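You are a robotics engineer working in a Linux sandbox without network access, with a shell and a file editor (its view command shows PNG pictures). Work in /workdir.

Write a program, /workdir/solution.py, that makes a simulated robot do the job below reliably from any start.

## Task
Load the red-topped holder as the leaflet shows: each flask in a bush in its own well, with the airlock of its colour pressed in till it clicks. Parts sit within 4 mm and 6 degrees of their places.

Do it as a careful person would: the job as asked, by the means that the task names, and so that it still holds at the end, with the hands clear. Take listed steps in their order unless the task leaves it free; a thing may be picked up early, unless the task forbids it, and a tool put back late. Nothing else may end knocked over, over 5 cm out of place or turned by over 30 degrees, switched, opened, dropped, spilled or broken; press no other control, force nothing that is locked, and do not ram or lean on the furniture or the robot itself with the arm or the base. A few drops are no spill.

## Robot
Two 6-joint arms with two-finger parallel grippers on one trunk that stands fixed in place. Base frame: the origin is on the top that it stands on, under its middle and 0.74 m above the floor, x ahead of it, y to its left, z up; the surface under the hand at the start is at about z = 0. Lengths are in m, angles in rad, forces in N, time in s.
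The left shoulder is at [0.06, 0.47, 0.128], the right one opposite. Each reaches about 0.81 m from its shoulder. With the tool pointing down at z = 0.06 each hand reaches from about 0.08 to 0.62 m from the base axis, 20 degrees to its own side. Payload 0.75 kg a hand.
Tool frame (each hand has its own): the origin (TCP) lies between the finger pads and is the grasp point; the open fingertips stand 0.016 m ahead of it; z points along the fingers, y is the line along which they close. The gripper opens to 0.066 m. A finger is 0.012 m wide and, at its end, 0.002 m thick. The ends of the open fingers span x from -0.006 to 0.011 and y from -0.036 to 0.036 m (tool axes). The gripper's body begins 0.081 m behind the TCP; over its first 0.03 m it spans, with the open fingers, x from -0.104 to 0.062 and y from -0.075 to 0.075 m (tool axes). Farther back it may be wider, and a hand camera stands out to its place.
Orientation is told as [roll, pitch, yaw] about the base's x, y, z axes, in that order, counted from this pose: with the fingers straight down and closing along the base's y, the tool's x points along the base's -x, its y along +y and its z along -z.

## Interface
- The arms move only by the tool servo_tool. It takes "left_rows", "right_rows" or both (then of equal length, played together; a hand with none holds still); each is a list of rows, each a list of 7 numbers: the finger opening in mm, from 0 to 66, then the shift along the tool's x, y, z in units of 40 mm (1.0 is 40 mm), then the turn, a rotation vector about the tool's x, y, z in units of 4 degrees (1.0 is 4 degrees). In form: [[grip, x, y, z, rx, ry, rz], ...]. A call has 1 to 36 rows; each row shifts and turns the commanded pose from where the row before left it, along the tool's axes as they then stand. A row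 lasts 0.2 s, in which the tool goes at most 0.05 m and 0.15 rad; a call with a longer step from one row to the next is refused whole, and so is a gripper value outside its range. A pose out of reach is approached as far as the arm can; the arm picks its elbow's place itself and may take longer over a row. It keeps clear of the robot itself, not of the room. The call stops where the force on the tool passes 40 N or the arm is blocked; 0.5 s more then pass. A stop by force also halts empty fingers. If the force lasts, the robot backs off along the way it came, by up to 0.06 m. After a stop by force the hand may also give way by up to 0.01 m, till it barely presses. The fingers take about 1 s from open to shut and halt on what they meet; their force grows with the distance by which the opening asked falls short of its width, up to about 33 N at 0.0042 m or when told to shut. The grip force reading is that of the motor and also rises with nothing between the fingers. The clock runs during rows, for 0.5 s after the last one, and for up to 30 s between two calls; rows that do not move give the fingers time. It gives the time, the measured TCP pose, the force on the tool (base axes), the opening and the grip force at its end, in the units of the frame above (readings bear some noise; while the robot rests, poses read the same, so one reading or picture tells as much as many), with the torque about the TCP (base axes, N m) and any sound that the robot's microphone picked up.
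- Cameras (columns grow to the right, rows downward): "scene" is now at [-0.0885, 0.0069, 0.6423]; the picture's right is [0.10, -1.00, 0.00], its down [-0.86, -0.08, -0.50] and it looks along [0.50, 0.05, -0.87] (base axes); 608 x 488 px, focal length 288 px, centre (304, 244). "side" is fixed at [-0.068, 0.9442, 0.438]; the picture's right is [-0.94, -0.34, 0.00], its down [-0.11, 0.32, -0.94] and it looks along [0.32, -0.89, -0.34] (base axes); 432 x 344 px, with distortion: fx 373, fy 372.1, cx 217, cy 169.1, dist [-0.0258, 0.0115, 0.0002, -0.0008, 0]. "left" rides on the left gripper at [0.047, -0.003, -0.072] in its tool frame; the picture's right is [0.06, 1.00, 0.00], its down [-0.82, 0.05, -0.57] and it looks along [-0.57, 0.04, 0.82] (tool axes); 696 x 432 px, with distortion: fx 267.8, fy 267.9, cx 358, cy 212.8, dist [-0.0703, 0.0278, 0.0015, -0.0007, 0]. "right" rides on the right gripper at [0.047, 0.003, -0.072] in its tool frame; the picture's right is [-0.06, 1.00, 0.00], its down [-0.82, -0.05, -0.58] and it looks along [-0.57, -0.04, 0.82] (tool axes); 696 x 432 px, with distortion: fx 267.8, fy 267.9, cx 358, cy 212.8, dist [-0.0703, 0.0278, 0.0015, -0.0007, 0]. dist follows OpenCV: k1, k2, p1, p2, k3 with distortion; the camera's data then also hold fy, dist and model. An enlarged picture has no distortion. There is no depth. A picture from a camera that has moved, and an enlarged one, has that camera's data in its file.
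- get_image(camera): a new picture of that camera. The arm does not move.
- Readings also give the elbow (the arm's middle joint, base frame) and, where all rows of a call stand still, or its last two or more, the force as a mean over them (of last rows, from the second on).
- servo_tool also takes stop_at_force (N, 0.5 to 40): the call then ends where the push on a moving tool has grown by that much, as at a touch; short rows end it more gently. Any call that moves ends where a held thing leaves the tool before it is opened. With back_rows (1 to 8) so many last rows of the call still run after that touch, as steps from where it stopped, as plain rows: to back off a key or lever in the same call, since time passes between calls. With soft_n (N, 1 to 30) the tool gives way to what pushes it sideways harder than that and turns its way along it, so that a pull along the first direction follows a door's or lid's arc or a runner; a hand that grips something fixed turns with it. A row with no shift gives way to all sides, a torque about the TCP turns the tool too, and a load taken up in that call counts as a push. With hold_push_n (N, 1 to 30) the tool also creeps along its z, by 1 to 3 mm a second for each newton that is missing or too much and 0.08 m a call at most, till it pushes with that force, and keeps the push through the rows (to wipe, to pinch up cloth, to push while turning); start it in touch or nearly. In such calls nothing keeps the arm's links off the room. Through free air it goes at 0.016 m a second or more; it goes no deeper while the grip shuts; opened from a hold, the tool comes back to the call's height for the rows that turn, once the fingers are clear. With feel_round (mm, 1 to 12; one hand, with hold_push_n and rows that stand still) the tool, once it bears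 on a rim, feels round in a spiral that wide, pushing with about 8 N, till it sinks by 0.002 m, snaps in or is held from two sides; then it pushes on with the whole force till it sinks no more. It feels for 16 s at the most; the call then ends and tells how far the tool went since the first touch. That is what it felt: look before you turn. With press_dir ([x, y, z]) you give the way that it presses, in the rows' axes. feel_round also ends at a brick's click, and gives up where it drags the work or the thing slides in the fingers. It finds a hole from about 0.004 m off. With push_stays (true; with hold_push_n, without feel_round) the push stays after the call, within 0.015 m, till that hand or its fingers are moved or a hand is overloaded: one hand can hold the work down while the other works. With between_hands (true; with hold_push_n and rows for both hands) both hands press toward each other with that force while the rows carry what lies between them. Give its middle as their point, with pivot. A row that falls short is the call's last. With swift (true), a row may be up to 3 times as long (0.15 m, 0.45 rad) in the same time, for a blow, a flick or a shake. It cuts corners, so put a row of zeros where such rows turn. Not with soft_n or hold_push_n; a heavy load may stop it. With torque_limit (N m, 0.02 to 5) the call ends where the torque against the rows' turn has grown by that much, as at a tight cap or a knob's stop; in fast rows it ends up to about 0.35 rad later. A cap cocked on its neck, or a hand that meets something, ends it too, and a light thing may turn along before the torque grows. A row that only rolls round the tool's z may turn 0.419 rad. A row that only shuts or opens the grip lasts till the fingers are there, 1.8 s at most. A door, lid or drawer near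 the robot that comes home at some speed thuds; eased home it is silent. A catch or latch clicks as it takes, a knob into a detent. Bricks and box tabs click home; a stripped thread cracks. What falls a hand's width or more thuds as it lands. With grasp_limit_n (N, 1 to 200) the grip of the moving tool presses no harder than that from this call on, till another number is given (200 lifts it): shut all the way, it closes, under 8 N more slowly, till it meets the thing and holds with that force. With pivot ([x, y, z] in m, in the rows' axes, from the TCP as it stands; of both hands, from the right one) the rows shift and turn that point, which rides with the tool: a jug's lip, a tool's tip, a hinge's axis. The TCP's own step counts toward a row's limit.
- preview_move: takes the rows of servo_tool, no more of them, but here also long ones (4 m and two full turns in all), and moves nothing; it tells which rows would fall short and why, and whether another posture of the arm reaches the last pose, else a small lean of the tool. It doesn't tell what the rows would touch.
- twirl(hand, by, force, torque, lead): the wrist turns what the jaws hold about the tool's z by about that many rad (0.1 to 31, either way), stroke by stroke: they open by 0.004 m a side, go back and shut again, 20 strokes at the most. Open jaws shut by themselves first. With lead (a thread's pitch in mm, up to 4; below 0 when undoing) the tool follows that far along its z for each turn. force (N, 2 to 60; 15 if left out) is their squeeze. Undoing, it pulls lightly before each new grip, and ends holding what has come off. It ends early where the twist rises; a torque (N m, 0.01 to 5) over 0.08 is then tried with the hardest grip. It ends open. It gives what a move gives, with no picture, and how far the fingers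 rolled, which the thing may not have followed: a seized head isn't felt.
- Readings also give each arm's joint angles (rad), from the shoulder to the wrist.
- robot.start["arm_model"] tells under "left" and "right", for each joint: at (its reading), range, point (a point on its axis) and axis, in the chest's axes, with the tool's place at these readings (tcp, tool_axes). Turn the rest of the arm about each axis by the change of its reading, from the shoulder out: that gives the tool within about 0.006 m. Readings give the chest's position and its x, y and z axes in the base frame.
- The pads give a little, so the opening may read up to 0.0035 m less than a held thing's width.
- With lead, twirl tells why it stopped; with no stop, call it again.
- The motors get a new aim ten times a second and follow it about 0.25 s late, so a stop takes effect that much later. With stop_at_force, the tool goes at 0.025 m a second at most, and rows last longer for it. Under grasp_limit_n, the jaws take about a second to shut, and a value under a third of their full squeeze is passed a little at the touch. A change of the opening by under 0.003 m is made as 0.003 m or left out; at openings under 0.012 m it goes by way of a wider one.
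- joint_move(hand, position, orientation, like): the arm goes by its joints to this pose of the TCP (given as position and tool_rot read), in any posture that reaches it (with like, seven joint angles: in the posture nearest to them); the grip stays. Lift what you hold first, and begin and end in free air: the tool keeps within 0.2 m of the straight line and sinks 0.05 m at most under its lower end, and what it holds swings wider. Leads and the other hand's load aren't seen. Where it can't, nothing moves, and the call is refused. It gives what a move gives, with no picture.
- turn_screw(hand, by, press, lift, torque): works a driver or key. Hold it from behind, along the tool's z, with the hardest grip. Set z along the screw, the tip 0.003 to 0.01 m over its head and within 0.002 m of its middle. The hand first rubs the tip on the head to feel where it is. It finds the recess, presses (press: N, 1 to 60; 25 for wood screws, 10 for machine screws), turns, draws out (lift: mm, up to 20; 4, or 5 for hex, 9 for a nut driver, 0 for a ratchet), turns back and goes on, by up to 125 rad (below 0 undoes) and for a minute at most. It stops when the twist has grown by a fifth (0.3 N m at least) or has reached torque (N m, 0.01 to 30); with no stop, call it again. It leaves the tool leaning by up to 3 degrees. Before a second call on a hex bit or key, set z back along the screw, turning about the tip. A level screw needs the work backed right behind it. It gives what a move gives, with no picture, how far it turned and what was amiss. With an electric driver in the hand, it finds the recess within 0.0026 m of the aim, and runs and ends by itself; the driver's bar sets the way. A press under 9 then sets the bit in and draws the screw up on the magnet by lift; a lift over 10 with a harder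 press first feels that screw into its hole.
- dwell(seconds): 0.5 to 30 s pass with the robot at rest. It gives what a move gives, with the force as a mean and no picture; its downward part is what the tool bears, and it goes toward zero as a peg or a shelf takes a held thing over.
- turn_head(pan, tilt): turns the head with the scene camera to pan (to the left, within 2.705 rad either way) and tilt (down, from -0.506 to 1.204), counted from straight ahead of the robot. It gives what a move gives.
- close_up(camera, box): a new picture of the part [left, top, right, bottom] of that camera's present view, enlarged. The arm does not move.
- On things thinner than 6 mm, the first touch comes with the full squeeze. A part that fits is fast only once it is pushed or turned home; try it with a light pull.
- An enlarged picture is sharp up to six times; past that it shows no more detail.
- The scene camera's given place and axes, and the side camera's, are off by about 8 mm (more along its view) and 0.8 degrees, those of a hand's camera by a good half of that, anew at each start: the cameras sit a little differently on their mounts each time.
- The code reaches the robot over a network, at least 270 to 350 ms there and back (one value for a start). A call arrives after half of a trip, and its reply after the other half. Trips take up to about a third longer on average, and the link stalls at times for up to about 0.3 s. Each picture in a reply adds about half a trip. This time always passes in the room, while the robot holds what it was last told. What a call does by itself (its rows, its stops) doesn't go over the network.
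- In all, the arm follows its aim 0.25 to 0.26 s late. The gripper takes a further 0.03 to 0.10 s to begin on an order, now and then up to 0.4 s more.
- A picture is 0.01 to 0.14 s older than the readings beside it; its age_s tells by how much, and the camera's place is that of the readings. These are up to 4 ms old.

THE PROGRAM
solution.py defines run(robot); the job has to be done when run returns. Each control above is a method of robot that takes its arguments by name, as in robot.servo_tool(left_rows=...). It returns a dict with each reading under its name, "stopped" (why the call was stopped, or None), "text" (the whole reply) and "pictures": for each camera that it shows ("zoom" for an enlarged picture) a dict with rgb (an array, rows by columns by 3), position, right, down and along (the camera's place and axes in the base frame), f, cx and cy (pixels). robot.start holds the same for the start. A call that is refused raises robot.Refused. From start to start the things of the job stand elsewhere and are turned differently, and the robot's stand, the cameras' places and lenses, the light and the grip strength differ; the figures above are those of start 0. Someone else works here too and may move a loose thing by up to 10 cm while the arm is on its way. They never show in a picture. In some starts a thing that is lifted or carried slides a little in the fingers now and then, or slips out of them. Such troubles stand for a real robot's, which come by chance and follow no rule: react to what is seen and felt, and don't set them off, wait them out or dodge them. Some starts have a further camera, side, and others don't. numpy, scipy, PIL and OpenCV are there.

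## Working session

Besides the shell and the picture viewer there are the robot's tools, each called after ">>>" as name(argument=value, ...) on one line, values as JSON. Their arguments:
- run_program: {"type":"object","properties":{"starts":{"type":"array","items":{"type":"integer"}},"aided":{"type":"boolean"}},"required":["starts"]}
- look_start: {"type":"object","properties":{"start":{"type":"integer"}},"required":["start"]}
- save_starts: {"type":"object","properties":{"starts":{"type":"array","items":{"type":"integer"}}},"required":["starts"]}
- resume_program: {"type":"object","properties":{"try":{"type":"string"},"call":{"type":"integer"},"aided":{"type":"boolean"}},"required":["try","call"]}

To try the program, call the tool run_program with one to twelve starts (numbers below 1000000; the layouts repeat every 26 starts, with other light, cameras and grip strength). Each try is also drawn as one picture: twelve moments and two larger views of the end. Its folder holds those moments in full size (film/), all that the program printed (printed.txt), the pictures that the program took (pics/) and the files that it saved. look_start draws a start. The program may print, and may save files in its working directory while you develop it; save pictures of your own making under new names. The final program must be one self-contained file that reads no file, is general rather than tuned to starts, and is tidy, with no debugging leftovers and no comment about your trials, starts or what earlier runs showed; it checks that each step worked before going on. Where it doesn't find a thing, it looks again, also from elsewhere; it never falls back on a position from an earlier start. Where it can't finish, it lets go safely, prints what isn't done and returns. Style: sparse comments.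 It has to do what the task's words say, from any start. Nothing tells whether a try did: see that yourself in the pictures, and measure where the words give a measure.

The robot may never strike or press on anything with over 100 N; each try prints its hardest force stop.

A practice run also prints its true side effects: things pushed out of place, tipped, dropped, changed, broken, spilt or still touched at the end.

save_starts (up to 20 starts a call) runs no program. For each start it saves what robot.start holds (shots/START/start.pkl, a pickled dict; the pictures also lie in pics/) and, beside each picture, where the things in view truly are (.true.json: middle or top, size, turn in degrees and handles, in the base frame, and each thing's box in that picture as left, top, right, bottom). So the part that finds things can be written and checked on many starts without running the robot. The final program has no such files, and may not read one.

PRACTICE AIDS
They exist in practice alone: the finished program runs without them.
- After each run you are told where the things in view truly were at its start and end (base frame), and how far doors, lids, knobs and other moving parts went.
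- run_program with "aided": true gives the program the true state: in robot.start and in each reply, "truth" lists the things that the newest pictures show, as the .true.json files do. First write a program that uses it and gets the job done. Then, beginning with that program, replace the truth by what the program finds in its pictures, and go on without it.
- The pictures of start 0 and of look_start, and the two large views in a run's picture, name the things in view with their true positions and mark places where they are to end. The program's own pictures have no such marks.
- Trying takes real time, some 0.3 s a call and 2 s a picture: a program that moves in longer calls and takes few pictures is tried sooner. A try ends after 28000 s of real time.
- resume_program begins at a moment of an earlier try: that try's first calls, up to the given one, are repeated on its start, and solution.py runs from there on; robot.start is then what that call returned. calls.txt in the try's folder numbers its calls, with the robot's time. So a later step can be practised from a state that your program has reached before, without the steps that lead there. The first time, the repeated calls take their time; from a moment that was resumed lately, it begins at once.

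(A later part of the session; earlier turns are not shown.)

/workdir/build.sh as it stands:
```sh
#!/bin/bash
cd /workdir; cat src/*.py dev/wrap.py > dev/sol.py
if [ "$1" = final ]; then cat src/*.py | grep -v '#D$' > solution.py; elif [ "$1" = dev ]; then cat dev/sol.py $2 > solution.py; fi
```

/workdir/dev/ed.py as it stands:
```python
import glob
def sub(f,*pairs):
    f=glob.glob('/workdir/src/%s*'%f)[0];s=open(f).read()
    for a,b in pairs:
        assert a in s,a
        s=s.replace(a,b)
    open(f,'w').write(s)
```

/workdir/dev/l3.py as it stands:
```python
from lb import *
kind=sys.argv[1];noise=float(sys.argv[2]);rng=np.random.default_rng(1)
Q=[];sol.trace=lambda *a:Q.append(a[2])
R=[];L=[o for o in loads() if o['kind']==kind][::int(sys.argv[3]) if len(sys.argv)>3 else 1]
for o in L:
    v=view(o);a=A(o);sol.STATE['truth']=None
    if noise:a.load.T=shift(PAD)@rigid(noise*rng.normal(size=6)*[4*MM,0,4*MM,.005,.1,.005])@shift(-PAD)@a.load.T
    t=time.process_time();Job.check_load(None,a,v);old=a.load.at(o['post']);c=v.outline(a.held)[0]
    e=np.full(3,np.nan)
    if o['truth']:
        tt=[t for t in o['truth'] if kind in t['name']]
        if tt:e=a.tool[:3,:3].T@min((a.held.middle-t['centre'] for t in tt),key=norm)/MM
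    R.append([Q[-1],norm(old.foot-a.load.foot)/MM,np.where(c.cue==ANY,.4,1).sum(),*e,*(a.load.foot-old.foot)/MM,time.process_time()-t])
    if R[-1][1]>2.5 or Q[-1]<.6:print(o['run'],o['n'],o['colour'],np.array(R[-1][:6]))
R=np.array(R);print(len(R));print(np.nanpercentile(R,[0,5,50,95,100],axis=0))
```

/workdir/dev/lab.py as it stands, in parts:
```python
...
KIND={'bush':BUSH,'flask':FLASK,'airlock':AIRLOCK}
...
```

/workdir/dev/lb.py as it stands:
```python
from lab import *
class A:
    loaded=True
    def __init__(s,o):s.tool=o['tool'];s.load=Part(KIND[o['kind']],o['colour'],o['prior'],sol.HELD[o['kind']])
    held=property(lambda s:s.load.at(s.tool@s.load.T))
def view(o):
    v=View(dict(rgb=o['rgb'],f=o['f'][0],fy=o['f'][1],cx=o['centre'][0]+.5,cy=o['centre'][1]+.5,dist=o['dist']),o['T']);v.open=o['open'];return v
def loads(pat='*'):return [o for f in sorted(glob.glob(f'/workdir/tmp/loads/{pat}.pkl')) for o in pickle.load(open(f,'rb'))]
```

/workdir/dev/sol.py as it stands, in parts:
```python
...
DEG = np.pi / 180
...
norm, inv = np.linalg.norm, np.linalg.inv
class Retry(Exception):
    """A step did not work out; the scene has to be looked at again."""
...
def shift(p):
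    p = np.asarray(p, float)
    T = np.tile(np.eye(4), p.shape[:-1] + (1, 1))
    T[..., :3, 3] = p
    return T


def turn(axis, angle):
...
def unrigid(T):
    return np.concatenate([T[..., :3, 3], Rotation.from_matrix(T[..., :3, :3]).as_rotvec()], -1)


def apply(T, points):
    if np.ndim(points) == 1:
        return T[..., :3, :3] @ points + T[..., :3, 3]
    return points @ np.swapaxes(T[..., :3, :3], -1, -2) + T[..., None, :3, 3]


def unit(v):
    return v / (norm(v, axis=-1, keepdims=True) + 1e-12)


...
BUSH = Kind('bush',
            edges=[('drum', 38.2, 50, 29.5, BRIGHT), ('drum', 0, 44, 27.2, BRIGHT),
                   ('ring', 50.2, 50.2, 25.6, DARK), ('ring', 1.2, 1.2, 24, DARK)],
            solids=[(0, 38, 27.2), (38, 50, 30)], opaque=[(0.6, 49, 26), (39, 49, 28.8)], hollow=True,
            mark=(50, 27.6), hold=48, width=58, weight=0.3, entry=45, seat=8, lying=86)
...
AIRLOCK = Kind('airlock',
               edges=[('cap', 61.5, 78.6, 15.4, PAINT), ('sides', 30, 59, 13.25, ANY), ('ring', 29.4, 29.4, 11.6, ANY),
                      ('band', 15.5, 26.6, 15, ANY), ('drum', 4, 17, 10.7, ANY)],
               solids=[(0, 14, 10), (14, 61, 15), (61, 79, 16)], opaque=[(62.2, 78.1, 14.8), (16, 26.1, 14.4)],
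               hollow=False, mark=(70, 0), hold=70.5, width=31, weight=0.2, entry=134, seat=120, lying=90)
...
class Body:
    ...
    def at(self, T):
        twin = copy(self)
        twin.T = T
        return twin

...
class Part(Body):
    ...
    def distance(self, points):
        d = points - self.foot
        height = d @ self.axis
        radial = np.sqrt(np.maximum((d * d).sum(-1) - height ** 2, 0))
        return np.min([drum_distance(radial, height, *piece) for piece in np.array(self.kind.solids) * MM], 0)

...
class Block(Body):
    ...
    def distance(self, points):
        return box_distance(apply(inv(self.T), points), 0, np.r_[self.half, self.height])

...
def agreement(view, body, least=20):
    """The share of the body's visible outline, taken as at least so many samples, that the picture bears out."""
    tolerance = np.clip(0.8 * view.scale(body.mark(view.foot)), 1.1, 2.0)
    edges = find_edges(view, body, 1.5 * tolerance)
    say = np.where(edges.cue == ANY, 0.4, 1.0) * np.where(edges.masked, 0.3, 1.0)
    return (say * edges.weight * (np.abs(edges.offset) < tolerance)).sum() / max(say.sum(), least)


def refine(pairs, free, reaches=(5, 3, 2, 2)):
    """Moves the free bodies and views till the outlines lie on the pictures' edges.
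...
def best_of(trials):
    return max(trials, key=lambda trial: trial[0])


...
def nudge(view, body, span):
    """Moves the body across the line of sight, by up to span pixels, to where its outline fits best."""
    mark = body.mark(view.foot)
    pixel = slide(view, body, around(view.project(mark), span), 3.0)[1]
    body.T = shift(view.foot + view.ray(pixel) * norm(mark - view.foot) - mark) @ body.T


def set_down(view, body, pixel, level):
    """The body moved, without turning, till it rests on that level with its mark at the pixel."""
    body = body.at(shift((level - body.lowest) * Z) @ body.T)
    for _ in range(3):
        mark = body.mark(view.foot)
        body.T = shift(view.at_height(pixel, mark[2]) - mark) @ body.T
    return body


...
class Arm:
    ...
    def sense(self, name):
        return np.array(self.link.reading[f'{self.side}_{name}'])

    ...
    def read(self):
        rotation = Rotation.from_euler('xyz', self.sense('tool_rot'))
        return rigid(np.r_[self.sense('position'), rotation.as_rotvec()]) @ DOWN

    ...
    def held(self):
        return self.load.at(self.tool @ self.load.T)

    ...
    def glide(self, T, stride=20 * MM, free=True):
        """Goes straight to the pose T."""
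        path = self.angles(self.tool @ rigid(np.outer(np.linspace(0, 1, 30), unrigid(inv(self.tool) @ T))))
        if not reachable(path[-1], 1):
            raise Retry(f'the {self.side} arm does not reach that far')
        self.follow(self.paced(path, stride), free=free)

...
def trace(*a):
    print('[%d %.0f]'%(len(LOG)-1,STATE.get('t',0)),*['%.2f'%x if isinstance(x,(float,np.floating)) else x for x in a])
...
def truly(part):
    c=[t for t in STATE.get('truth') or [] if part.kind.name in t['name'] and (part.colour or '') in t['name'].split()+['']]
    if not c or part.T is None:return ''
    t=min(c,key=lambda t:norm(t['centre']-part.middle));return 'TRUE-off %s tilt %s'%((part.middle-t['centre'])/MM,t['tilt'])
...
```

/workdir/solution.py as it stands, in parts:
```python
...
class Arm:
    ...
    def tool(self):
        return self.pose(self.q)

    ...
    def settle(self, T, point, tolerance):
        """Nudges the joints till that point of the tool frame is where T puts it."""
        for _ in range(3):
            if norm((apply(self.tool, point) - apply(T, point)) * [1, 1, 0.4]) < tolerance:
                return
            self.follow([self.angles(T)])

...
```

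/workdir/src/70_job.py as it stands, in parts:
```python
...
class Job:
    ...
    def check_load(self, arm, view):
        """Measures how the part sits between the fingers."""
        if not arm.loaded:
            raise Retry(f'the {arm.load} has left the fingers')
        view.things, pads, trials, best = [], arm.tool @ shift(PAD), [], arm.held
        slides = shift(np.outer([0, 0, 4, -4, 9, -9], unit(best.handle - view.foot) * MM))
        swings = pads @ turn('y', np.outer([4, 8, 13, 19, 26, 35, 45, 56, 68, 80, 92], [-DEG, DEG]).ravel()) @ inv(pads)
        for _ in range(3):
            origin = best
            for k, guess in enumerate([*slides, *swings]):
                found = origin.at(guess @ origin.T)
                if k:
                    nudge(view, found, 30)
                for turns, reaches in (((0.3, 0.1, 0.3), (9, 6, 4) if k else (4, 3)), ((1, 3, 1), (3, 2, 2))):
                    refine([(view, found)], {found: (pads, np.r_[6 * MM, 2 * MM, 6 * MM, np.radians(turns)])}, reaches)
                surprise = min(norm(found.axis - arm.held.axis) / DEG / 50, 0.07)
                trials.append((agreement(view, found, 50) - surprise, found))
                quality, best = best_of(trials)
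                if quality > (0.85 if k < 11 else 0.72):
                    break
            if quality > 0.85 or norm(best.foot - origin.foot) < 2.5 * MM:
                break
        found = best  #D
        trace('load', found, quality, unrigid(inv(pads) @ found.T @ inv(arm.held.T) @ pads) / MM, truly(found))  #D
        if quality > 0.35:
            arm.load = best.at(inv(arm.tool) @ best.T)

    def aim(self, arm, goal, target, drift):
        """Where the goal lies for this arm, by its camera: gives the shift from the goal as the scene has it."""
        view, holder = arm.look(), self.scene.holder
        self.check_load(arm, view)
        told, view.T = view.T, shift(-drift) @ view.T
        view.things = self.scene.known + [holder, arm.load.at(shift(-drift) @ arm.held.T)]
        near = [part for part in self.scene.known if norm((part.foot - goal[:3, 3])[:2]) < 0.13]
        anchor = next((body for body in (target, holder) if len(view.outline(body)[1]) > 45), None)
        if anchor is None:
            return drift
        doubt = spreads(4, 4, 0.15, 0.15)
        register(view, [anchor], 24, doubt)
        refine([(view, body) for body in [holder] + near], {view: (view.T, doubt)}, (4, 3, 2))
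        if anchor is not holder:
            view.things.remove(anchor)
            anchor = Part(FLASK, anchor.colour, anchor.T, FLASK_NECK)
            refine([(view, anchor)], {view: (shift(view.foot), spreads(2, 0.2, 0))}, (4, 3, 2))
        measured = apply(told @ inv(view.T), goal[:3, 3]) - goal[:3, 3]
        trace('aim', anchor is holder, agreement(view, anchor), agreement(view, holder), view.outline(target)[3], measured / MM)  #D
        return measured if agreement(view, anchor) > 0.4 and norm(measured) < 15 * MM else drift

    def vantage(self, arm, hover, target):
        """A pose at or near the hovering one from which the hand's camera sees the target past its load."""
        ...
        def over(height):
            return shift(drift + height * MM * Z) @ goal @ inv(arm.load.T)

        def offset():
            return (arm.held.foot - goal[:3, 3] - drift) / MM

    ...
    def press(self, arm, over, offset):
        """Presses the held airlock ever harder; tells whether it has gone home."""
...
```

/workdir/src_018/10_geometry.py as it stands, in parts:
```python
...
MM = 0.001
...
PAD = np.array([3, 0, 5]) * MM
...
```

View /workdir/tmp/v.png

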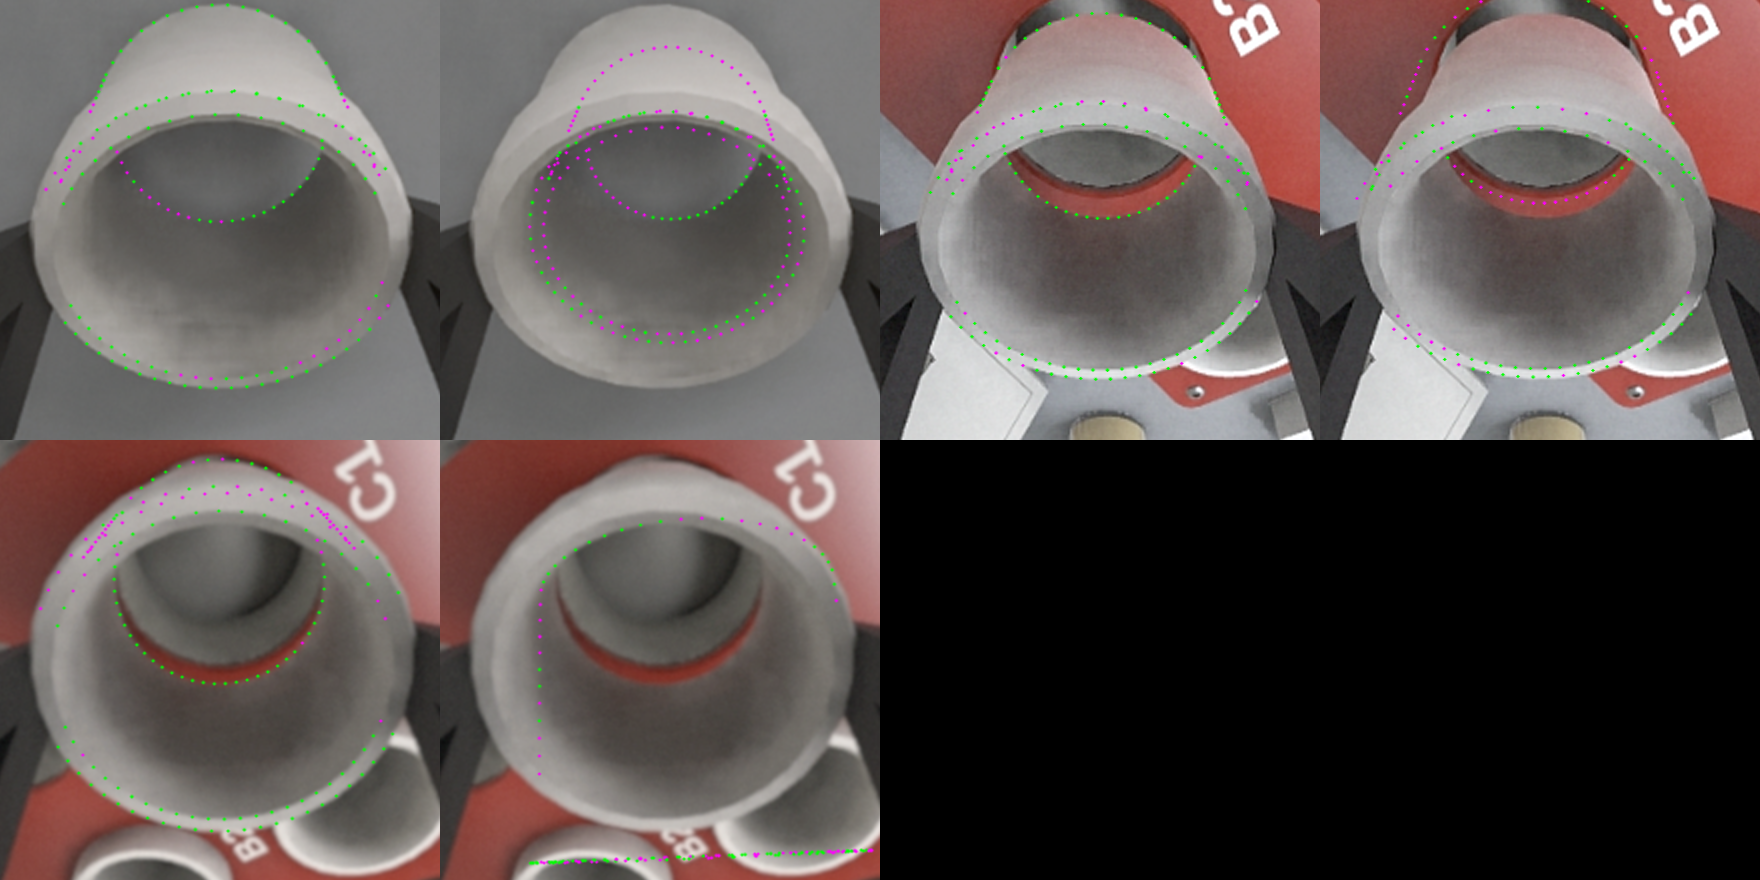

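```bash
cd /workdir; cat src/60_plan.py; grep -n "PAD\b" src/10_geometry.py; cd dev; cat > l8.py <<'E'
from lb import *
for kind in KIND:
    R=[]
    for o in loads():
        if o['kind']==kind:
            p=Part(KIND[kind],None,o['post']);R.append(np.r_[(p.handle-PAD)/MM,p.distance(PAD)/MM])
    R=np.array(R);print(kind,len(R));print(np.percentile(R,[0,1,5,50,95,99,100],axis=0))
E
python l8.py
```

```text
# ---------------------------------------------------------------- planning

TILTS = np.array([-0.9, -0.7, -0.35, 0.0, 0.15, 0.3, 0.42, 0.52, 0.62, 0.75, 0.9])
HEADINGS = turn('z', np.arange(0, 360, 12) * DEG)
STANDOFF = 60 * MM
HOPELESS = 1000.0
HOVER = 20

# Ways to hold a part: so many mm over the usual place, and so many degrees round from its top end.
BY_TOP, BY_RIM = (0, 0), (12, 0)
OTHER_WAYS = {'bush': [(-4, 90), (-4, -90), (-44, 180)], 'flask': [(0, 90), (0, -90)],
              'airlock': [(0, 90), (0, -90), (-29, 90), (-29, -90)]}

Plan = namedtuple('Plan', 'cost pick_cost arm part grasp goal')


def grasps(kind, way):
    """Tool poses in a part's frame, by tilt and heading."""
    tilts = turn('y', -TILTS - way[1] * DEG)[:, None]
    return HEADINGS @ shift((kind.hold + way[0]) * MM * Z) @ tilts @ DOWN @ shift(-PAD)


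def is_seat(part, T):
    return abs(T[2, 3] / MM - part.kind.seat) < 0.01


def lying_on(spots, part):
    """Poses of the part on its side, on the nearest of these spots."""
    flat = shift(part.kind.width / 2 * MM * Z) @ turn('y', part.kind.lying * DEG) @ shift(-part.height / 2 * Z)
    nearest = sorted(spots, key=lambda spot: norm(spot[:3, 3] - part.foot))[:4]
    return [spot @ heading @ flat for spot in nearest for heading in HEADINGS[::5]]


def jaws(kind):
    return min(kind.width + 20, WIDE_OPEN)


def excess(value, limit, scale):
    return (np.maximum(value - limit, 0) / scale) ** 2


def room(scene, arm, poses, margin=0.0):
    """The room round the arm and its load at each of these tool poses."""
    skins = arm.skin(poses, arm.opening or arm.sense('gripper_width') / MM)
    gaps = [scene.clearance(skin) - spare * MM for skin, spare in zip(skins, (0, 4, 10, 12))]
    if arm.load:
        gaps.append(scene.clearance(apply(poses @ arm.load.T, arm.load.skin())))
    return np.min(gaps, 0) - margin


def lift_height(scene, part, T):
    """How far a part at the pose T has to rise to come clear of what is round its foot."""
    if is_seat(part, T):
        return (part.kind.entry + HOVER) * MM - T[2, 3]
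    heights = np.arange(20, 85, 5) * MM
    low_things = [thing for thing in scene.blocks + scene.known
                  if thing is not part and thing.foot[2] + thing.height < 0.065]
    skin = apply(shift(np.outer(heights, Z)) @ T, part.skin())
    gap = np.min([thing.distance(skin).min(1) for thing in low_things], 0)
    return heights[np.argmax(np.minimum(gap, 12 * MM))]


def awkwardness(scene, arm, part, T, holds):
    """What it costs to take or leave the part at the pose T with each of these grasps, and the joint angles."""
    poses = (T @ holds).reshape(-1, 4, 4)
    stations = np.stack([poses, poses @ shift(-STANDOFF / 2 * Z), poses @ shift(-STANDOFF * Z),
                         shift(lift_height(scene, part, T) * Z) @ poses])
    q = arm.angles(stations)
    cost = (excess(-q[..., 2].min(0), -0.95, 0.3) + excess(q[..., 2].max(0), 2.6, 0.2)
            + (q[0, :, 3] / 0.7) ** 2 + (q[0, :, 5] / 1.8) ** 2)
    able = reachable(q[[0, 1, 3]], 0.5 * bool(arm.load)).all(0)
    cost[~able] = HOPELESS
    if able.any():
        stations[0] = shift((12 if part.kind is BUSH and is_seat(part, T) else 3) * MM * Z) @ poses
        skins = arm.skin(stations[:3, able].reshape(-1, 4, 4), jaws(part.kind))
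        for skin, (least, ample) in zip(skins, np.array([(1, 13), (5, 25), (10, 40), (12, 40)]) * MM):
            gap = scene.clearance(skin, [part]).reshape(3, -1).min(0)
            cost[able] += excess(-gap, -ample, (ample - least) / 3) + HOPELESS * (gap < least)
    return cost.reshape(holds.shape[:-2]), q[0].reshape(holds.shape[:-2] + (6,))


class Planner:
    """Chooses arms, grasps and stopovers for the scene as it now stands."""

    def __init__(self, scene, arms, eye, setbacks):
        self.scene, self.arms, self.eye, self.setbacks, self.tables = scene, arms, eye, setbacks, {}

    def table(self, arm, part, T, way):
        key = arm, part, T.tobytes(), way
        if key not in self.tables:
            self.tables[key] = awkwardness(self.scene, arm, part, T, grasps(part.kind, way))
        return self.tables[key]

    def reluctance(self, arm, part, way):
        """A toll on grasps like those that have failed, once a part has given trouble twice."""
        failed = [plan for plan in self.setbacks if plan.part is part]
        toll = np.zeros((len(TILTS), len(HEADINGS)))
        for plan in failed:
            if plan.arm is arm and len(failed) > 1:
                toll += 1 + 2 * (norm(grasps(part.kind, way) - plan.grasp, axis=(2, 3)) < 0.4)
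        return toll

    def direct(self, part, source, goal, way=BY_TOP):
        """The best way for one arm to carry the part from the source to the goal."""
        tilting = ((TILTS - 0.25) / 0.4) ** 2
        if is_seat(part, goal):
            tilting += HOPELESS * ((TILTS < 0) | (TILTS > 0.7)) + excess(TILTS, 0.35, 0.15)
        plans = []
        for arm in self.arms:
            (take, q0), (leave, q1) = self.table(arm, part, source, way), self.table(arm, part, goal, way)
            take = take + self.reluctance(arm, part, way) * (source is part.T)
            twist = 0.15 * ((q0[:, :, None, 3:] - q1[:, None, :, 3:]) ** 2).sum(-1)
            cost = tilting[:, None, None] + take[:, :, None] + leave[:, None] + twist
            best = np.unravel_index(cost.argmin(), cost.shape)[:2]
            plans.append(Plan(cost.min(), take[best], arm, part, grasps(part.kind, way)[best], goal))
        return min(plans, key=lambda plan: plan.cost)

    def free_spots(self, part, shunned=()):
        """Roomy places on the table that the scene camera can see, spread over both arms' reach."""
        spots = grid(np.arange(0.1, 0.5, 0.02), np.arange(-0.5, 0.51, 0.02), [0])
        gap = np.full(len(spots), 0.1)
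        for thing in self.scene.obstacles:
            if thing is not part:
                gap = np.minimum(gap, thing.distance(spots + 15 * MM * Z))
                if thing in self.scene.known:
                    gap[thing.hides(spots + 20 * MM * Z, self.eye) | thing.hides(spots + 60 * MM * Z, self.eye)] = 0
        for point in shunned:
            gap[norm((spots - point)[:, :2], axis=1) < 0.15] = 0
        chosen_spots = []
        for k in np.argsort(0.15 * np.abs(spots[:, 1]) + 0.1 * np.abs(spots[:, 0] - 0.2) - gap):
            if gap[k] > 45 * MM and all(norm(spots[k] - other) > 0.09 for other in chosen_spots):
                chosen_spots.append(spots[k])
        return [shift(spot) for spot in chosen_spots[:14]]

    def stopover(self, part, goals=(), spots=None, ways=(BY_TOP,)):
        """The best way to a free spot from which the part can go on to one of the goals."""
        plans = [Plan(2 * HOPELESS, HOPELESS, None, part, None, None)]
        for spot, way in product(spots or self.free_spots(part), ways):
            first = self.direct(part, part.T, spot, way)
            onward = min((self.direct(part, spot, goal).cost for goal in goals), default=0)
            plans.append(first._replace(cost=first.cost + onward + norm(spot[:3, 3] - part.foot) + 4))
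        return min(plans, key=lambda plan: plan.cost)

    def turnabout(self, part):
        """The best way to lay a toppled part so that it can then be taken by its top end."""
        spots = self.free_spots(part)
        return self.stopover(part, spots, lying_on(spots, part), OTHER_WAYS[part.kind.name])


def route(scene, arm, goal, margin=0.0):
    """Joint angles from here to the goal pose, raised and drawn in where things are in the way, with the room left."""
    start, end = arm.q, arm.angles(goal)
    if not reachable(end, 1):
        raise Retry(f'the {arm.side} arm does not reach that far')
    spine = arm.pose(np.linspace(start, end, int(np.max(np.abs(end - start) * [26, 22, 16, 8, 10, 6])) + 2))
    inward = unit((arm.shoulder - spine[:, :3, 3]) * [1, 1, 0])
    nodes = grid(np.arange(len(spine)), np.arange(12), np.arange(-3, 8))
    poses = shift(20 * MM * (nodes[:, 1:2] * Z + nodes[:, 2:] * inward[nodes[:, 0]])) @ spine[nodes[:, 0]]
    q = arm.angles(poses)
    usable = reachable(q) | ~nodes[:, 1:].any(1)
    nodes, poses, q = nodes[usable], poses[usable], q[usable]
    gap = room(scene, arm, poses, margin)
    first, last = np.flatnonzero(~nodes[:, 1:].any(1))[[0, -1]]
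    toll = 1 + excess(-gap, -30 * MM, 7 * MM) + excess(-gap, -8 * MM, 0.5 * MM)
    a, b = cKDTree(nodes).query_pairs(1.8, output_type='ndarray').T
    lengths = norm(nodes[a] - nodes[b], axis=1) * (toll[a] + toll[b])
    _, toward = dijkstra(csr_matrix((lengths, (a, b)), (len(nodes),) * 2), False, last, True)
    chain = [first]
    while chain[-1] != last:
        chain.append(toward[chain[-1]])
    trace('route', len(chain), nodes[chain, 1:].max(0), np.array([gap[first], gap[chain].min(), gap[last]]) / MM) if gap[chain].min() < 8 * MM else 0  #D
    if gap[last] < -4 * MM or gap[chain].min() < min(4 * MM, gap[first], gap[last]) - 2 * MM:
        raise Retry(f'there is no free way for the {arm.side} arm')
    fine = np.repeat(chain[:1] + chain + chain[-1:], 6)
    return (gaussian_filter1d(q[fine], 3.5, axis=0, mode='nearest', truncate=3),
            minimum_filter1d(gap[fine], 19, mode='nearest'))
93:PAD = np.array([3, 0, 5]) * MM
133:    return sum(moment(*link) for link in links), moment(apply(tool, PAD), force, 5)
bush 197
[[-3.39 -0.49 -2.41 -4.52]
 [-3.1  -0.41 -2.29 -4.46]
 [-2.08 -0.32 -1.95 -3.97]
 [-0.47 -0.1  -0.37 -2.43]
 [ 0.99  0.23  0.82 -1.18]
 [ 1.73  0.31  5.39  3.18]
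 [ 3.9   0.37  9.2   7.91]]
flask 204
[[ -2.61  -0.35  -2.71 -11.15]
 [ -2.41  -0.21  -2.68 -11.07]
 [ -2.18  -0.11  -2.16 -10.67]
 [ -0.7    0.16  -0.86  -9.07]
 [  0.7    0.37   0.48  -7.4 ]
 [  1.53   0.39   1.24  -6.61]
 [  1.78   0.42   2.44  -5.74]]
airlock 261
[[ -3.91  -0.5   -5.88 -12.53]
 [ -2.54  -0.43  -3.4   -9.37]
 [ -1.45  -0.28  -2.7   -8.97]
 [ -0.06  -0.04  -1.07  -8.19]
 [  3.22   0.24   4.09  -6.38]
 [ 32.12   0.42  37.99  -5.3 ]
 [ 49.61   0.91  38.62  -2.84]]
```

```bash
cd /workdir/dev; python - <<'E'
from ed import sub
f='/workdir/src/70_job.py';s=open(f).read()
a=s.index("        view.things, pads, trials, best = ");b=s.index("    def aim(self")
s=s[:a]+'''        view.things = []
        quality, found = fit_held(view, arm.held, arm.tool @ shift(PAD))
        pads = arm.tool @ shift(PAD)  #D
        trace('load', found, quality, unrigid(inv(pads) @ found.T @ inv(arm.held.T) @ pads) / MM, truly(found))  #D
        if quality > 0.35:
            arm.load = found.at(inv(arm.tool) @ found.T)

'''+s[b:]
open(f,'w').write(s)
sub('30',('''def set_down(view, body, pixel, level):''','''def fit_held(view, part, pads):
    """The best fit of a part that may have slid or swung between the finger pads, with its quality."""
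    slides = shift(np.outer([0, 0, 4, -4, 9, -9], unit(part.handle - view.foot) * MM))
    swings = pads @ turn('y', np.outer([4, 8, 13, 19, 26, 35, 45, 56, 68, 80, 92], [-DEG, DEG]).ravel()) @ inv(pads)
    trials, best = [], part
    for _ in range(3):
        origin = best
        for k, guess in enumerate([*slides, *swings]):
            found = part.at(guess @ origin.T)
            if k:
                nudge(view, found, 30)
            for turns, reaches in (((0.3, 0.1, 0.3), (9, 6, 4) if k else (4, 3)), ((1, 3, 1), (3, 2, 2))):
                refine([(view, found)], {found: (pads, np.r_[6 * MM, 2 * MM, 6 * MM, np.radians(turns)])}, reaches)
            astray = found.distance(pads[:3, 3]) > 13 * MM or abs(apply(inv(pads), found.handle)[1]) > 3 * MM
            surprise = min(norm(found.axis - part.axis) / DEG / 50, 0.07) + 0.3 * astray
            trials.append((agreement(view, found, 50) - surprise, found))
            quality, best = best_of(trials)
            if quality > (0.85 if k < 11 else 0.72):
                break
        if quality > 0.85 or norm(best.foot - origin.foot) < 2.5 * MM:
            break
    return quality, best


def set_down(view, body, pixel, level):'''))
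E
cd ..; ./build.sh; cd dev; (python l7.py airlock 2 > /tmp/a.txt &  python l7.py bush 2 > /tmp/b.txt; wait); cat /tmp/a.txt /tmp/b.txt; (python l3.py airlock 0 > /tmp/a.txt &  (python l3.py flask 0;python l3.py bush 0) > /tmp/b.txt; wait); cat /tmp/a.txt /tmp/b.txt
```

```text
15_start21 322 noise [-3.  4. 11.] foot [-9.1 -0.3 11.4] ang 10.4 q0 0.63 q 0.62
15_start47 323 noise [ 3. -9.  5.] foot [-2.   0.9  3.9] ang 2.4 q0 0.68 q 0.70
20_start434 398 noise [-4.  5. -4.] foot [ 0.2  1.4 -9.5] ang 7.9 q0 0.61 q 0.67
airlock 131 3 cpu 0.5653043502213742
15_start19 100 noise [ 4. -0.  6.] foot [ 2.4 -0.1 -4.7] ang 1.5 q0 0.90 q 0.81
15_start19 123 noise [-1. -7. -4.] foot [ 1.7  0.  -2.1] ang 1.9 q0 0.78 q 0.72
15_start2 127 noise [  6. -12.  15.] foot [ 2.  0. -4.] ang 4.9 q0 0.78 q 0.76
15_start21 81 noise [-2. -1. -2.] foot [ 1.9 -0.  -2.6] ang 2.1 q0 0.78 q 0.75
15_start21 105 noise [ 0. -5. -0.] foot [ 1.8  0.2 -2.4] ang 1.7 q0 0.76 q 0.74
15_start64 77 noise [ 1.  3. -5.] foot [ 1.7  0.1 -2.4] ang 1.3 q0 0.77 q 0.73
15_start64 101 noise [  2.  -4. -10.] foot [ 1.2 -0.3 -2.2] ang 2.5 q0 0.77 q 0.73
17_start220 142 noise [  5. -11.  -7.] foot [ 2.   0.2 -2.7] ang 2.2 q0 0.84 q 0.68
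20_start428 81 noise [-3.  5.  5.] foot [ 5.2 -0.4 -4.1] ang 4.4 q0 0.88 q 0.70
20_start434 128 noise [ -4. -15.  -2.] foot [ 1.7 -0.3 -2.7] ang 2.1 q0 0.71 q 0.68
bush 99 10 cpu 0.5281948063131313
015_start21 322 green [  0.56   0.27 104.8    1.86  -0.18  -3.35]
015_start21 328 green [  0.6    1.68 104.4    2.25   0.01  -2.97]
015_start21 911 green [  0.55   1.44 110.     2.19  -0.57  -0.84]
015_start47 319 green [  0.6    5.81 109.6    0.5   -0.68  -3.92]
015_start47 321 green [  0.68   3.07 113.2   -0.17  -0.22   1.19]
017_start226 375 red [ 0.78  8.43 97.8    nan   nan   nan]
017_start229 331 green [  0.59   2.81 113.6     nan    nan    nan]
020_start434 363 red [ 0.75 42.72 98.6   0.5  -0.29 -1.14]
020_start434 365 red [ 0.75 43.5  99.4   1.74 -0.76 -0.94]
020_start434 367 red [ 0.68 43.01 99.4   1.35  0.42 -1.18]
020_start434 377 red [ 0.68 21.87 74.    0.68  0.2  -0.59]
020_start434 396 red [ 0.5   2.4  90.6   0.14 -1.05  1.55]
020_start434 398 red [ 0.58  2.05 91.6   0.48  0.63  2.16]
261
[[  0.5    0.02  74.    -2.02  -1.7   -3.92  -1.65  -2.28  -4.58   0.01]
 [  0.66   0.04  85.6   -1.27  -1.03  -2.5   -0.15  -0.1   -0.49   0.01]
 [  0.87   0.16  97.8   -0.11   0.2   -0.94   0.03   0.     0.02   0.01]
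 [  0.93   1.   110.     1.69   1.48   0.7    0.32   0.12   0.37   0.48]
 [  0.98  43.5  118.8    3.24   1.91   2.77  43.45   2.21   5.6    0.96]]
204
[[  0.63   0.   119.    -3.14  -2.98  -2.46  -0.81  -0.51  -0.49   0.01]
 [  0.71   0.   123.    -1.85  -1.2   -1.61  -0.05  -0.07  -0.02   0.01]
 [  0.84   0.01 127.5   -0.88  -0.39  -0.37   0.     0.     0.     0.17]
 [  0.92   0.19 132.    -0.01   0.49   0.64   0.04   0.07   0.02   0.36]
 [  0.94   1.   134.     0.42   1.24   0.95   0.69   0.34   0.28   0.52]]
017_start212 114 None [ 0.77  3.72 71.6    nan   nan   nan]
197
[[ 0.69  0.   46.   -2.98 -2.08 -3.38 -0.71 -0.3  -1.3   0.01]
 [ 0.74  0.   57.2  -2.35 -1.23 -2.06 -0.   -0.01 -0.01  0.01]
 [ 0.84  0.   68.8  -1.22  0.18 -0.46 -0.    0.   -0.    0.17]
 [ 0.93  0.02 70.8   0.05  1.68  1.11  0.01  0.01  0.    0.18]
 [ 0.97  3.72 71.6   0.96  2.26  1.58  0.24  0.28  3.71  0.38]]
```

```bash
cd /workdir; grep -l "No click" runs/01[5-9]*/printed.txt runs/02*/printed.txt; cd dev; python - <<'E'
from ed import sub
sub('70',("""            arm.glide(aside @ over(depth - 8), 5 * MM, free=False)
            trace('in', offset(), arm.sense('ft_force'))  #D
            if offset()[2] < depth - 4 and (kind is not AIRLOCK or self.press(arm, over, offset)):
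                break
""","""            if sinks(depth - 8, 4) and (self.press(arm, over, offset) if kind is AIRLOCK else sinks(depth - 18, 7)):
                break
"""),
("""        lookout = self.vantage(""","""        def sinks(height, slack, stride=5 * MM):
            arm.glide(aside @ over(height), stride, free=False)
            trace('in', height, offset(), arm.sense('ft_force'))  #D
            return offset()[2] < height + slack

        lookout = self.vantage("""),
("""        else:
            arm.glide(aside @ over(4 if kind is BUSH else -1), 12 * MM, free=False)
            trace('home', offset(), arm.sense('ft_force'))  #D
            if offset()[2] > 14:
                raise Retry(f'the {part} sticks halfway')
""","""        elif not sinks(4 if kind is BUSH else -1, 12, 12 * MM):
            raise Retry(f'the {part} sticks halfway')
"""),
("""            if arm.sense('ft_force')[2] > 32:
                break
""","""            if arm.sense('ft_force')[2] > 32 or offset()[2] < -5:
                break
"""),
("""        return offset()[2] < 1
""","""        if offset()[2] < -3:
            raise Retry(f'the {arm.load} has missed its flask')
        return offset()[2] < 1 and norm(offset()) < 5
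"""))
E
cd ..; sed -n '/def insert/,/def recover/p' src/70_job.py; cat dev/rep.py
```

```text
runs/019_start434/printed.txt
runs/020_start434/printed.txt
    def insert(self, arm, part, goal):
        kind, holder = part.kind, self.scene.holder
        target = self.find(FLASK, part.colour) if kind is AIRLOCK else holder
        cost, goal = self.facing(arm, part, goal)
        if cost >= HOPELESS:
            raise Retry(f'the {part} cannot go in as it is held')
        depth, drift = kind.entry - kind.seat, np.zeros(3)

        def over(height):
            return shift(drift + height * MM * Z) @ goal @ inv(arm.load.T)

        def offset():
            return (arm.held.foot - goal[:3, 3] - drift) / MM

        def sinks(height, slack, stride=5 * MM):
            arm.glide(aside @ over(height), stride, free=False)
            trace('in', height, offset(), arm.sense('ft_force'))  #D
            return offset()[2] < height + slack

        lookout = self.vantage(arm, over(depth + HOVER), target)
        self.travel(arm, lookout)
        mouth = shift(depth * MM * Z) @ goal
        if norm((lookout - over(depth + HOVER))[:3, 3]) > MM:
            drift = self.aim(arm, mouth, target, drift)
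            self.travel(arm, over(depth + HOVER))
            self.check_load(arm, arm.look())
        else:
            drift = self.aim(arm, mouth, target, drift)
        self.link.sounds = ''
        for attempt, miss in enumerate(np.array([0 * X, 0 * X, 0 * X, X, -X, Y, -Y, 2 * X, -2 * X]) * 2 * MM):
            aside = shift(unit(np.cross(arm.tool[:3, 1], Z)) * miss[0] + arm.tool[:3, 1] * miss[1])
            arm.glide(aside @ over(depth + 5), 8 * MM, free=not attempt)
            if attempt:
                self.check_load(arm, arm.look())
            arm.settle(aside @ over(depth + 5), arm.load.foot, 1.3 * MM)
            trace('over', offset(), arm.sense('ft_force'))  #D
            if sinks(depth - 8, 4) and (self.press(arm, over, offset) if kind is AIRLOCK else sinks(depth - 18, 7)):
                break
        else:
            raise Retry(f'the {part} does not go in')
        if kind is AIRLOCK:
            self.clicked.add(part)
        elif not sinks(4 if kind is BUSH else -1, 12, 12 * MM):
            raise Retry(f'the {part} sticks halfway')
        arm.way = np.zeros(6)
        arm.follow([arm.q], free=False)
        part.T = shift(goal[:3, 3])
        self.release(arm, part)

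    def press(self, arm, over, offset):
        """Presses the held airlock ever harder; tells whether it has gone home."""
        for push in (8, 12, 16, 20, 24, 28):
            height = offset()[2]
            arm.follow([arm.angles(over(height - np.clip(height, 0, 4)))], push, free=False)
            trace('press', push, offset(), lean(arm.held.T) / DEG, arm.sense('ft_force'))  #D
            if any(sound in self.link.sounds for sound in ('snap', 'click')):
                return True
            if arm.sense('ft_force')[2] > 32 or offset()[2] < -5:
                break
        arm.follow([arm.q], free=False)
        self.check_load(arm, arm.look())
        print(f'No click was heard from the {arm.load}, which stands {offset()[2]:.0f} mm over its seat.')
        if offset()[2] < -3:
            raise Retry(f'the {arm.load} has missed its flask')
        return offset()[2] < 1 and norm(offset()) < 5

    def recover(self, arm, part):
import re,glob,sys,pickle
import numpy as np
# anomalies of a batch of runs
vec=lambda s:np.array(s.split(),float)
for d in sorted(glob.glob(f'/workdir/runs/{sys.argv[1]}*')):
    T=[l.strip() for l in open(d+'/printed.txt') if not l.startswith('...')]
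    print('---',d.split('/')[-1],'carries',sum('===' in l for l in T),'snaps',sum('snap' in l for l in T),T[-1][-28:]);prev=''
    L,M=pickle.load(open(d+'/log.pkl','rb'))
    for n,(a,k,r) in enumerate(L):
        if isinstance(r,str):print('  refused',n,r[:100]);continue
        for x in r:
            if 'leant' in x or 'out of reach' in x or 'touch' in x:print('  ',n,x)
    if sum(a=='turn_head' for a,k,r in L)>1:print('   pans',[n for n,(a,k,r) in enumerate(L) if a=='turn_head'])
    for l in T:
        bad=re.search('Trying|Stopped|Traceback|Error|No click|File "',l) or ('!!' in l and 'snap' not in l)
        m=re.match(r'\[.*?\] load (.*?) (\d\.\d\d) \[(.*?)\]( TRUE-off \[(.*?)\])?',l)
        if m:v=vec(m[3]);bad=np.abs(v[:3]).max()>2.5 or np.abs(v[3:]).max()>40 or float(m[2])<.6 or (m[5] and np.abs(vec(m[5])).max()>4.5)
        m=re.match(r'\[.*?\] (found|spot) (.*?) (\d\.\d\d) \[(.*?)\] (\S+)( TRUE-off \[(.*?)\])?',l)
        if m:bad=float(m[3])<.6 or (m[7] and np.abs(vec(m[7])).max()>(7 if m[1]=='found' else 4))
        m=re.match(r'\[.*?\] track (.*?) (\d\.\d\d)',l)
        if m:bad=float(m[2])<.45
        m=re.match(r'\[.*?\] aim \S+ (\S+) \S+ \S+ \[(.*?)\]',l)
        if m:bad=float(m[1])<.5 or np.abs(vec(m[2])).max()>4.5
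        m=re.match(r'\[.*?\] (in|home|at grasp|over|down \S+|press \d+) \[(.*?)\].*\[(.*?)\]',l)
        if m:
            v,F=vec(m[2]),vec(m[3]);bad=np.abs(F).max()>(29 if 'press' in l else 15) or (m[1]=='over' and prev in('in','press')) or (m[1]=='home' and v[2]>8) or ('down' not in l and np.abs(v[:2]).max()>4.5);prev=m[1].split()[0]
        if '===' in l:prev=''
        if ' route ' in l:bad=vec(l.split('[')[-1][:-1]).min()<3
        if bad:print('  ',re.sub(' +',' ',l)[:130])
```

```bash
cd /workdir/dev; python - <<'E'
from ed import sub
sub('70',("""        depth, drift = kind.entry - kind.seat, np.zeros(3)
""","""        depth, drift, aside = kind.entry - kind.seat, np.zeros(3), np.zeros(3)
"""),
("return shift(drift + height * MM * Z) @ goal","return shift(drift + aside + height * MM * Z) @ goal"),
("""        def sinks(height, slack, stride=5 * MM):
            arm.glide(aside @ over(height), stride, free=False)
            trace('in', height, offset(), arm.sense('ft_force'))  #D
            return offset()[2] < height + slack
""","""        def sinks(height, limit, stride=5 * MM):
            arm.glide(over(height), stride, free=False)
            trace('home' if limit == 14 else 'in', offset(), height, arm.sense('ft_force'))  #D
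            return offset()[2] < limit
"""),
("""            aside = shift(unit(np.cross(arm.tool[:3, 1], Z)) * miss[0] + arm.tool[:3, 1] * miss[1])
            arm.glide(aside @ over(depth + 5), 8 * MM, free=not attempt)
""","""            aside = unit(np.cross(arm.tool[:3, 1], Z)) * miss[0] + arm.tool[:3, 1] * miss[1]
            arm.glide(over(depth + 5), 8 * MM, free=not attempt)
"""),
("arm.settle(aside @ over(depth + 5)","arm.settle(over(depth + 5)"),
("""            if sinks(depth - 8, 4) and (self.press(arm, over, offset) if kind is AIRLOCK else sinks(depth - 18, 7)):
                break
""","""            if not sinks(depth - 8, depth - 4):
                continue
            if self.press(arm, over, offset) if kind is AIRLOCK else sinks(depth - 18, depth - 11):
                break
"""),
("sinks(4 if kind is BUSH else -1, 12, 12 * MM)","sinks(4 if kind is BUSH else -1, 14, 12 * MM)"))
E
cd ..; ./build.sh final; awk 'length>120' solution.py; grep -n "trace\|truly\|moved(" solution.py; python -m pyflakes solution.py 2>&1 | head; python -c "import solution"; md5sum solution.py; cp -r src src_021
```

```text
python3.13: No module named pyflakes
20afc5ec498c385a8e5453ef19092721  solution.py
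```

```bash
cd /workdir; md5sum solution.py; ls -d src_*; ls runs | tail -3
```

```text
20afc5ec498c385a8e5453ef19092721  solution.py
src_013
src_016
src_017
src_018
src_021
019_start441
020_start428
020_start434
```

>>> run_program(starts=[434])

```text
start 434: the program ran to its end; ended at 626 s after 379 calls; force stops 0; side effects: none; picture: runs/021_start434/film.png
truly, at the start (base frame, m): well bush middle [0.187, -0.129, 0.025], turned 161.0 degrees; red banded flask middle [0.445, 0.467, 0.064], turned -51.0 degrees; well bush middle [0.067, -0.161, 0.025], turned -13.0 degrees; yellow banded flask middle [0.435, 0.126, 0.064], turned 146.0 degrees; well bush middle [0.089, -0.338, 0.025], turned -55.0 degrees; blue banded flask middle [0.122, 0.154, 0.064], turned 97.0 degrees; well bush middle [0.434, -0.289, 0.025], turned -50.0 degrees; green banded flask middle [0.432, 0.21, 0.064], turned 156.0 degrees; red topped airlock middle [0.513, -0.394, 0.04], turned -9.0 degrees; yellow topped airlock middle [0.512, -0.259, 0.04], turned -90.0 degrees; blue topped airlock middle [0.281, -0.196, 0.04], turned 98.0 degrees; green topped airlock middle [0.103, -0.273, 0.04], turned 1.0 degrees; leaflet middle [0.596, 0.041, 0.133], turned -91.0 degrees
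truly, at the end (base frame, m): well bush middle [0.352, 0.135, 0.033], turned -175.0 degrees; red banded flask middle [0.353, 0.135, 0.07], turned -99.0 degrees; well bush middle [0.266, 0.051, 0.033], turned -38.0 degrees; yellow banded flask middle [0.266, 0.052, 0.07], turned 123.0 degrees; well bush middle [0.267, -0.034, 0.033], turned -67.0 degrees; blue banded flask middle [0.352, 0.052, 0.07], turned 122.0 degrees; well bush middle [0.352, 0.051, 0.033], turned -15.0 degrees; green banded flask middle [0.268, -0.034, 0.07], turned 122.0 degrees; red topped airlock middle [0.353, 0.135, 0.16], turned 105.0 degrees; yellow topped airlock middle [0.266, 0.052, 0.16], turned -55.0 degrees; blue topped airlock middle [0.352, 0.052, 0.16], turned 112.0 degrees; green topped airlock middle [0.268, -0.034, 0.16], turned -11.0 degrees
The leaflet says: red in A2, yellow in B1, blue in B2, green in C1
The holder is loaded.
```

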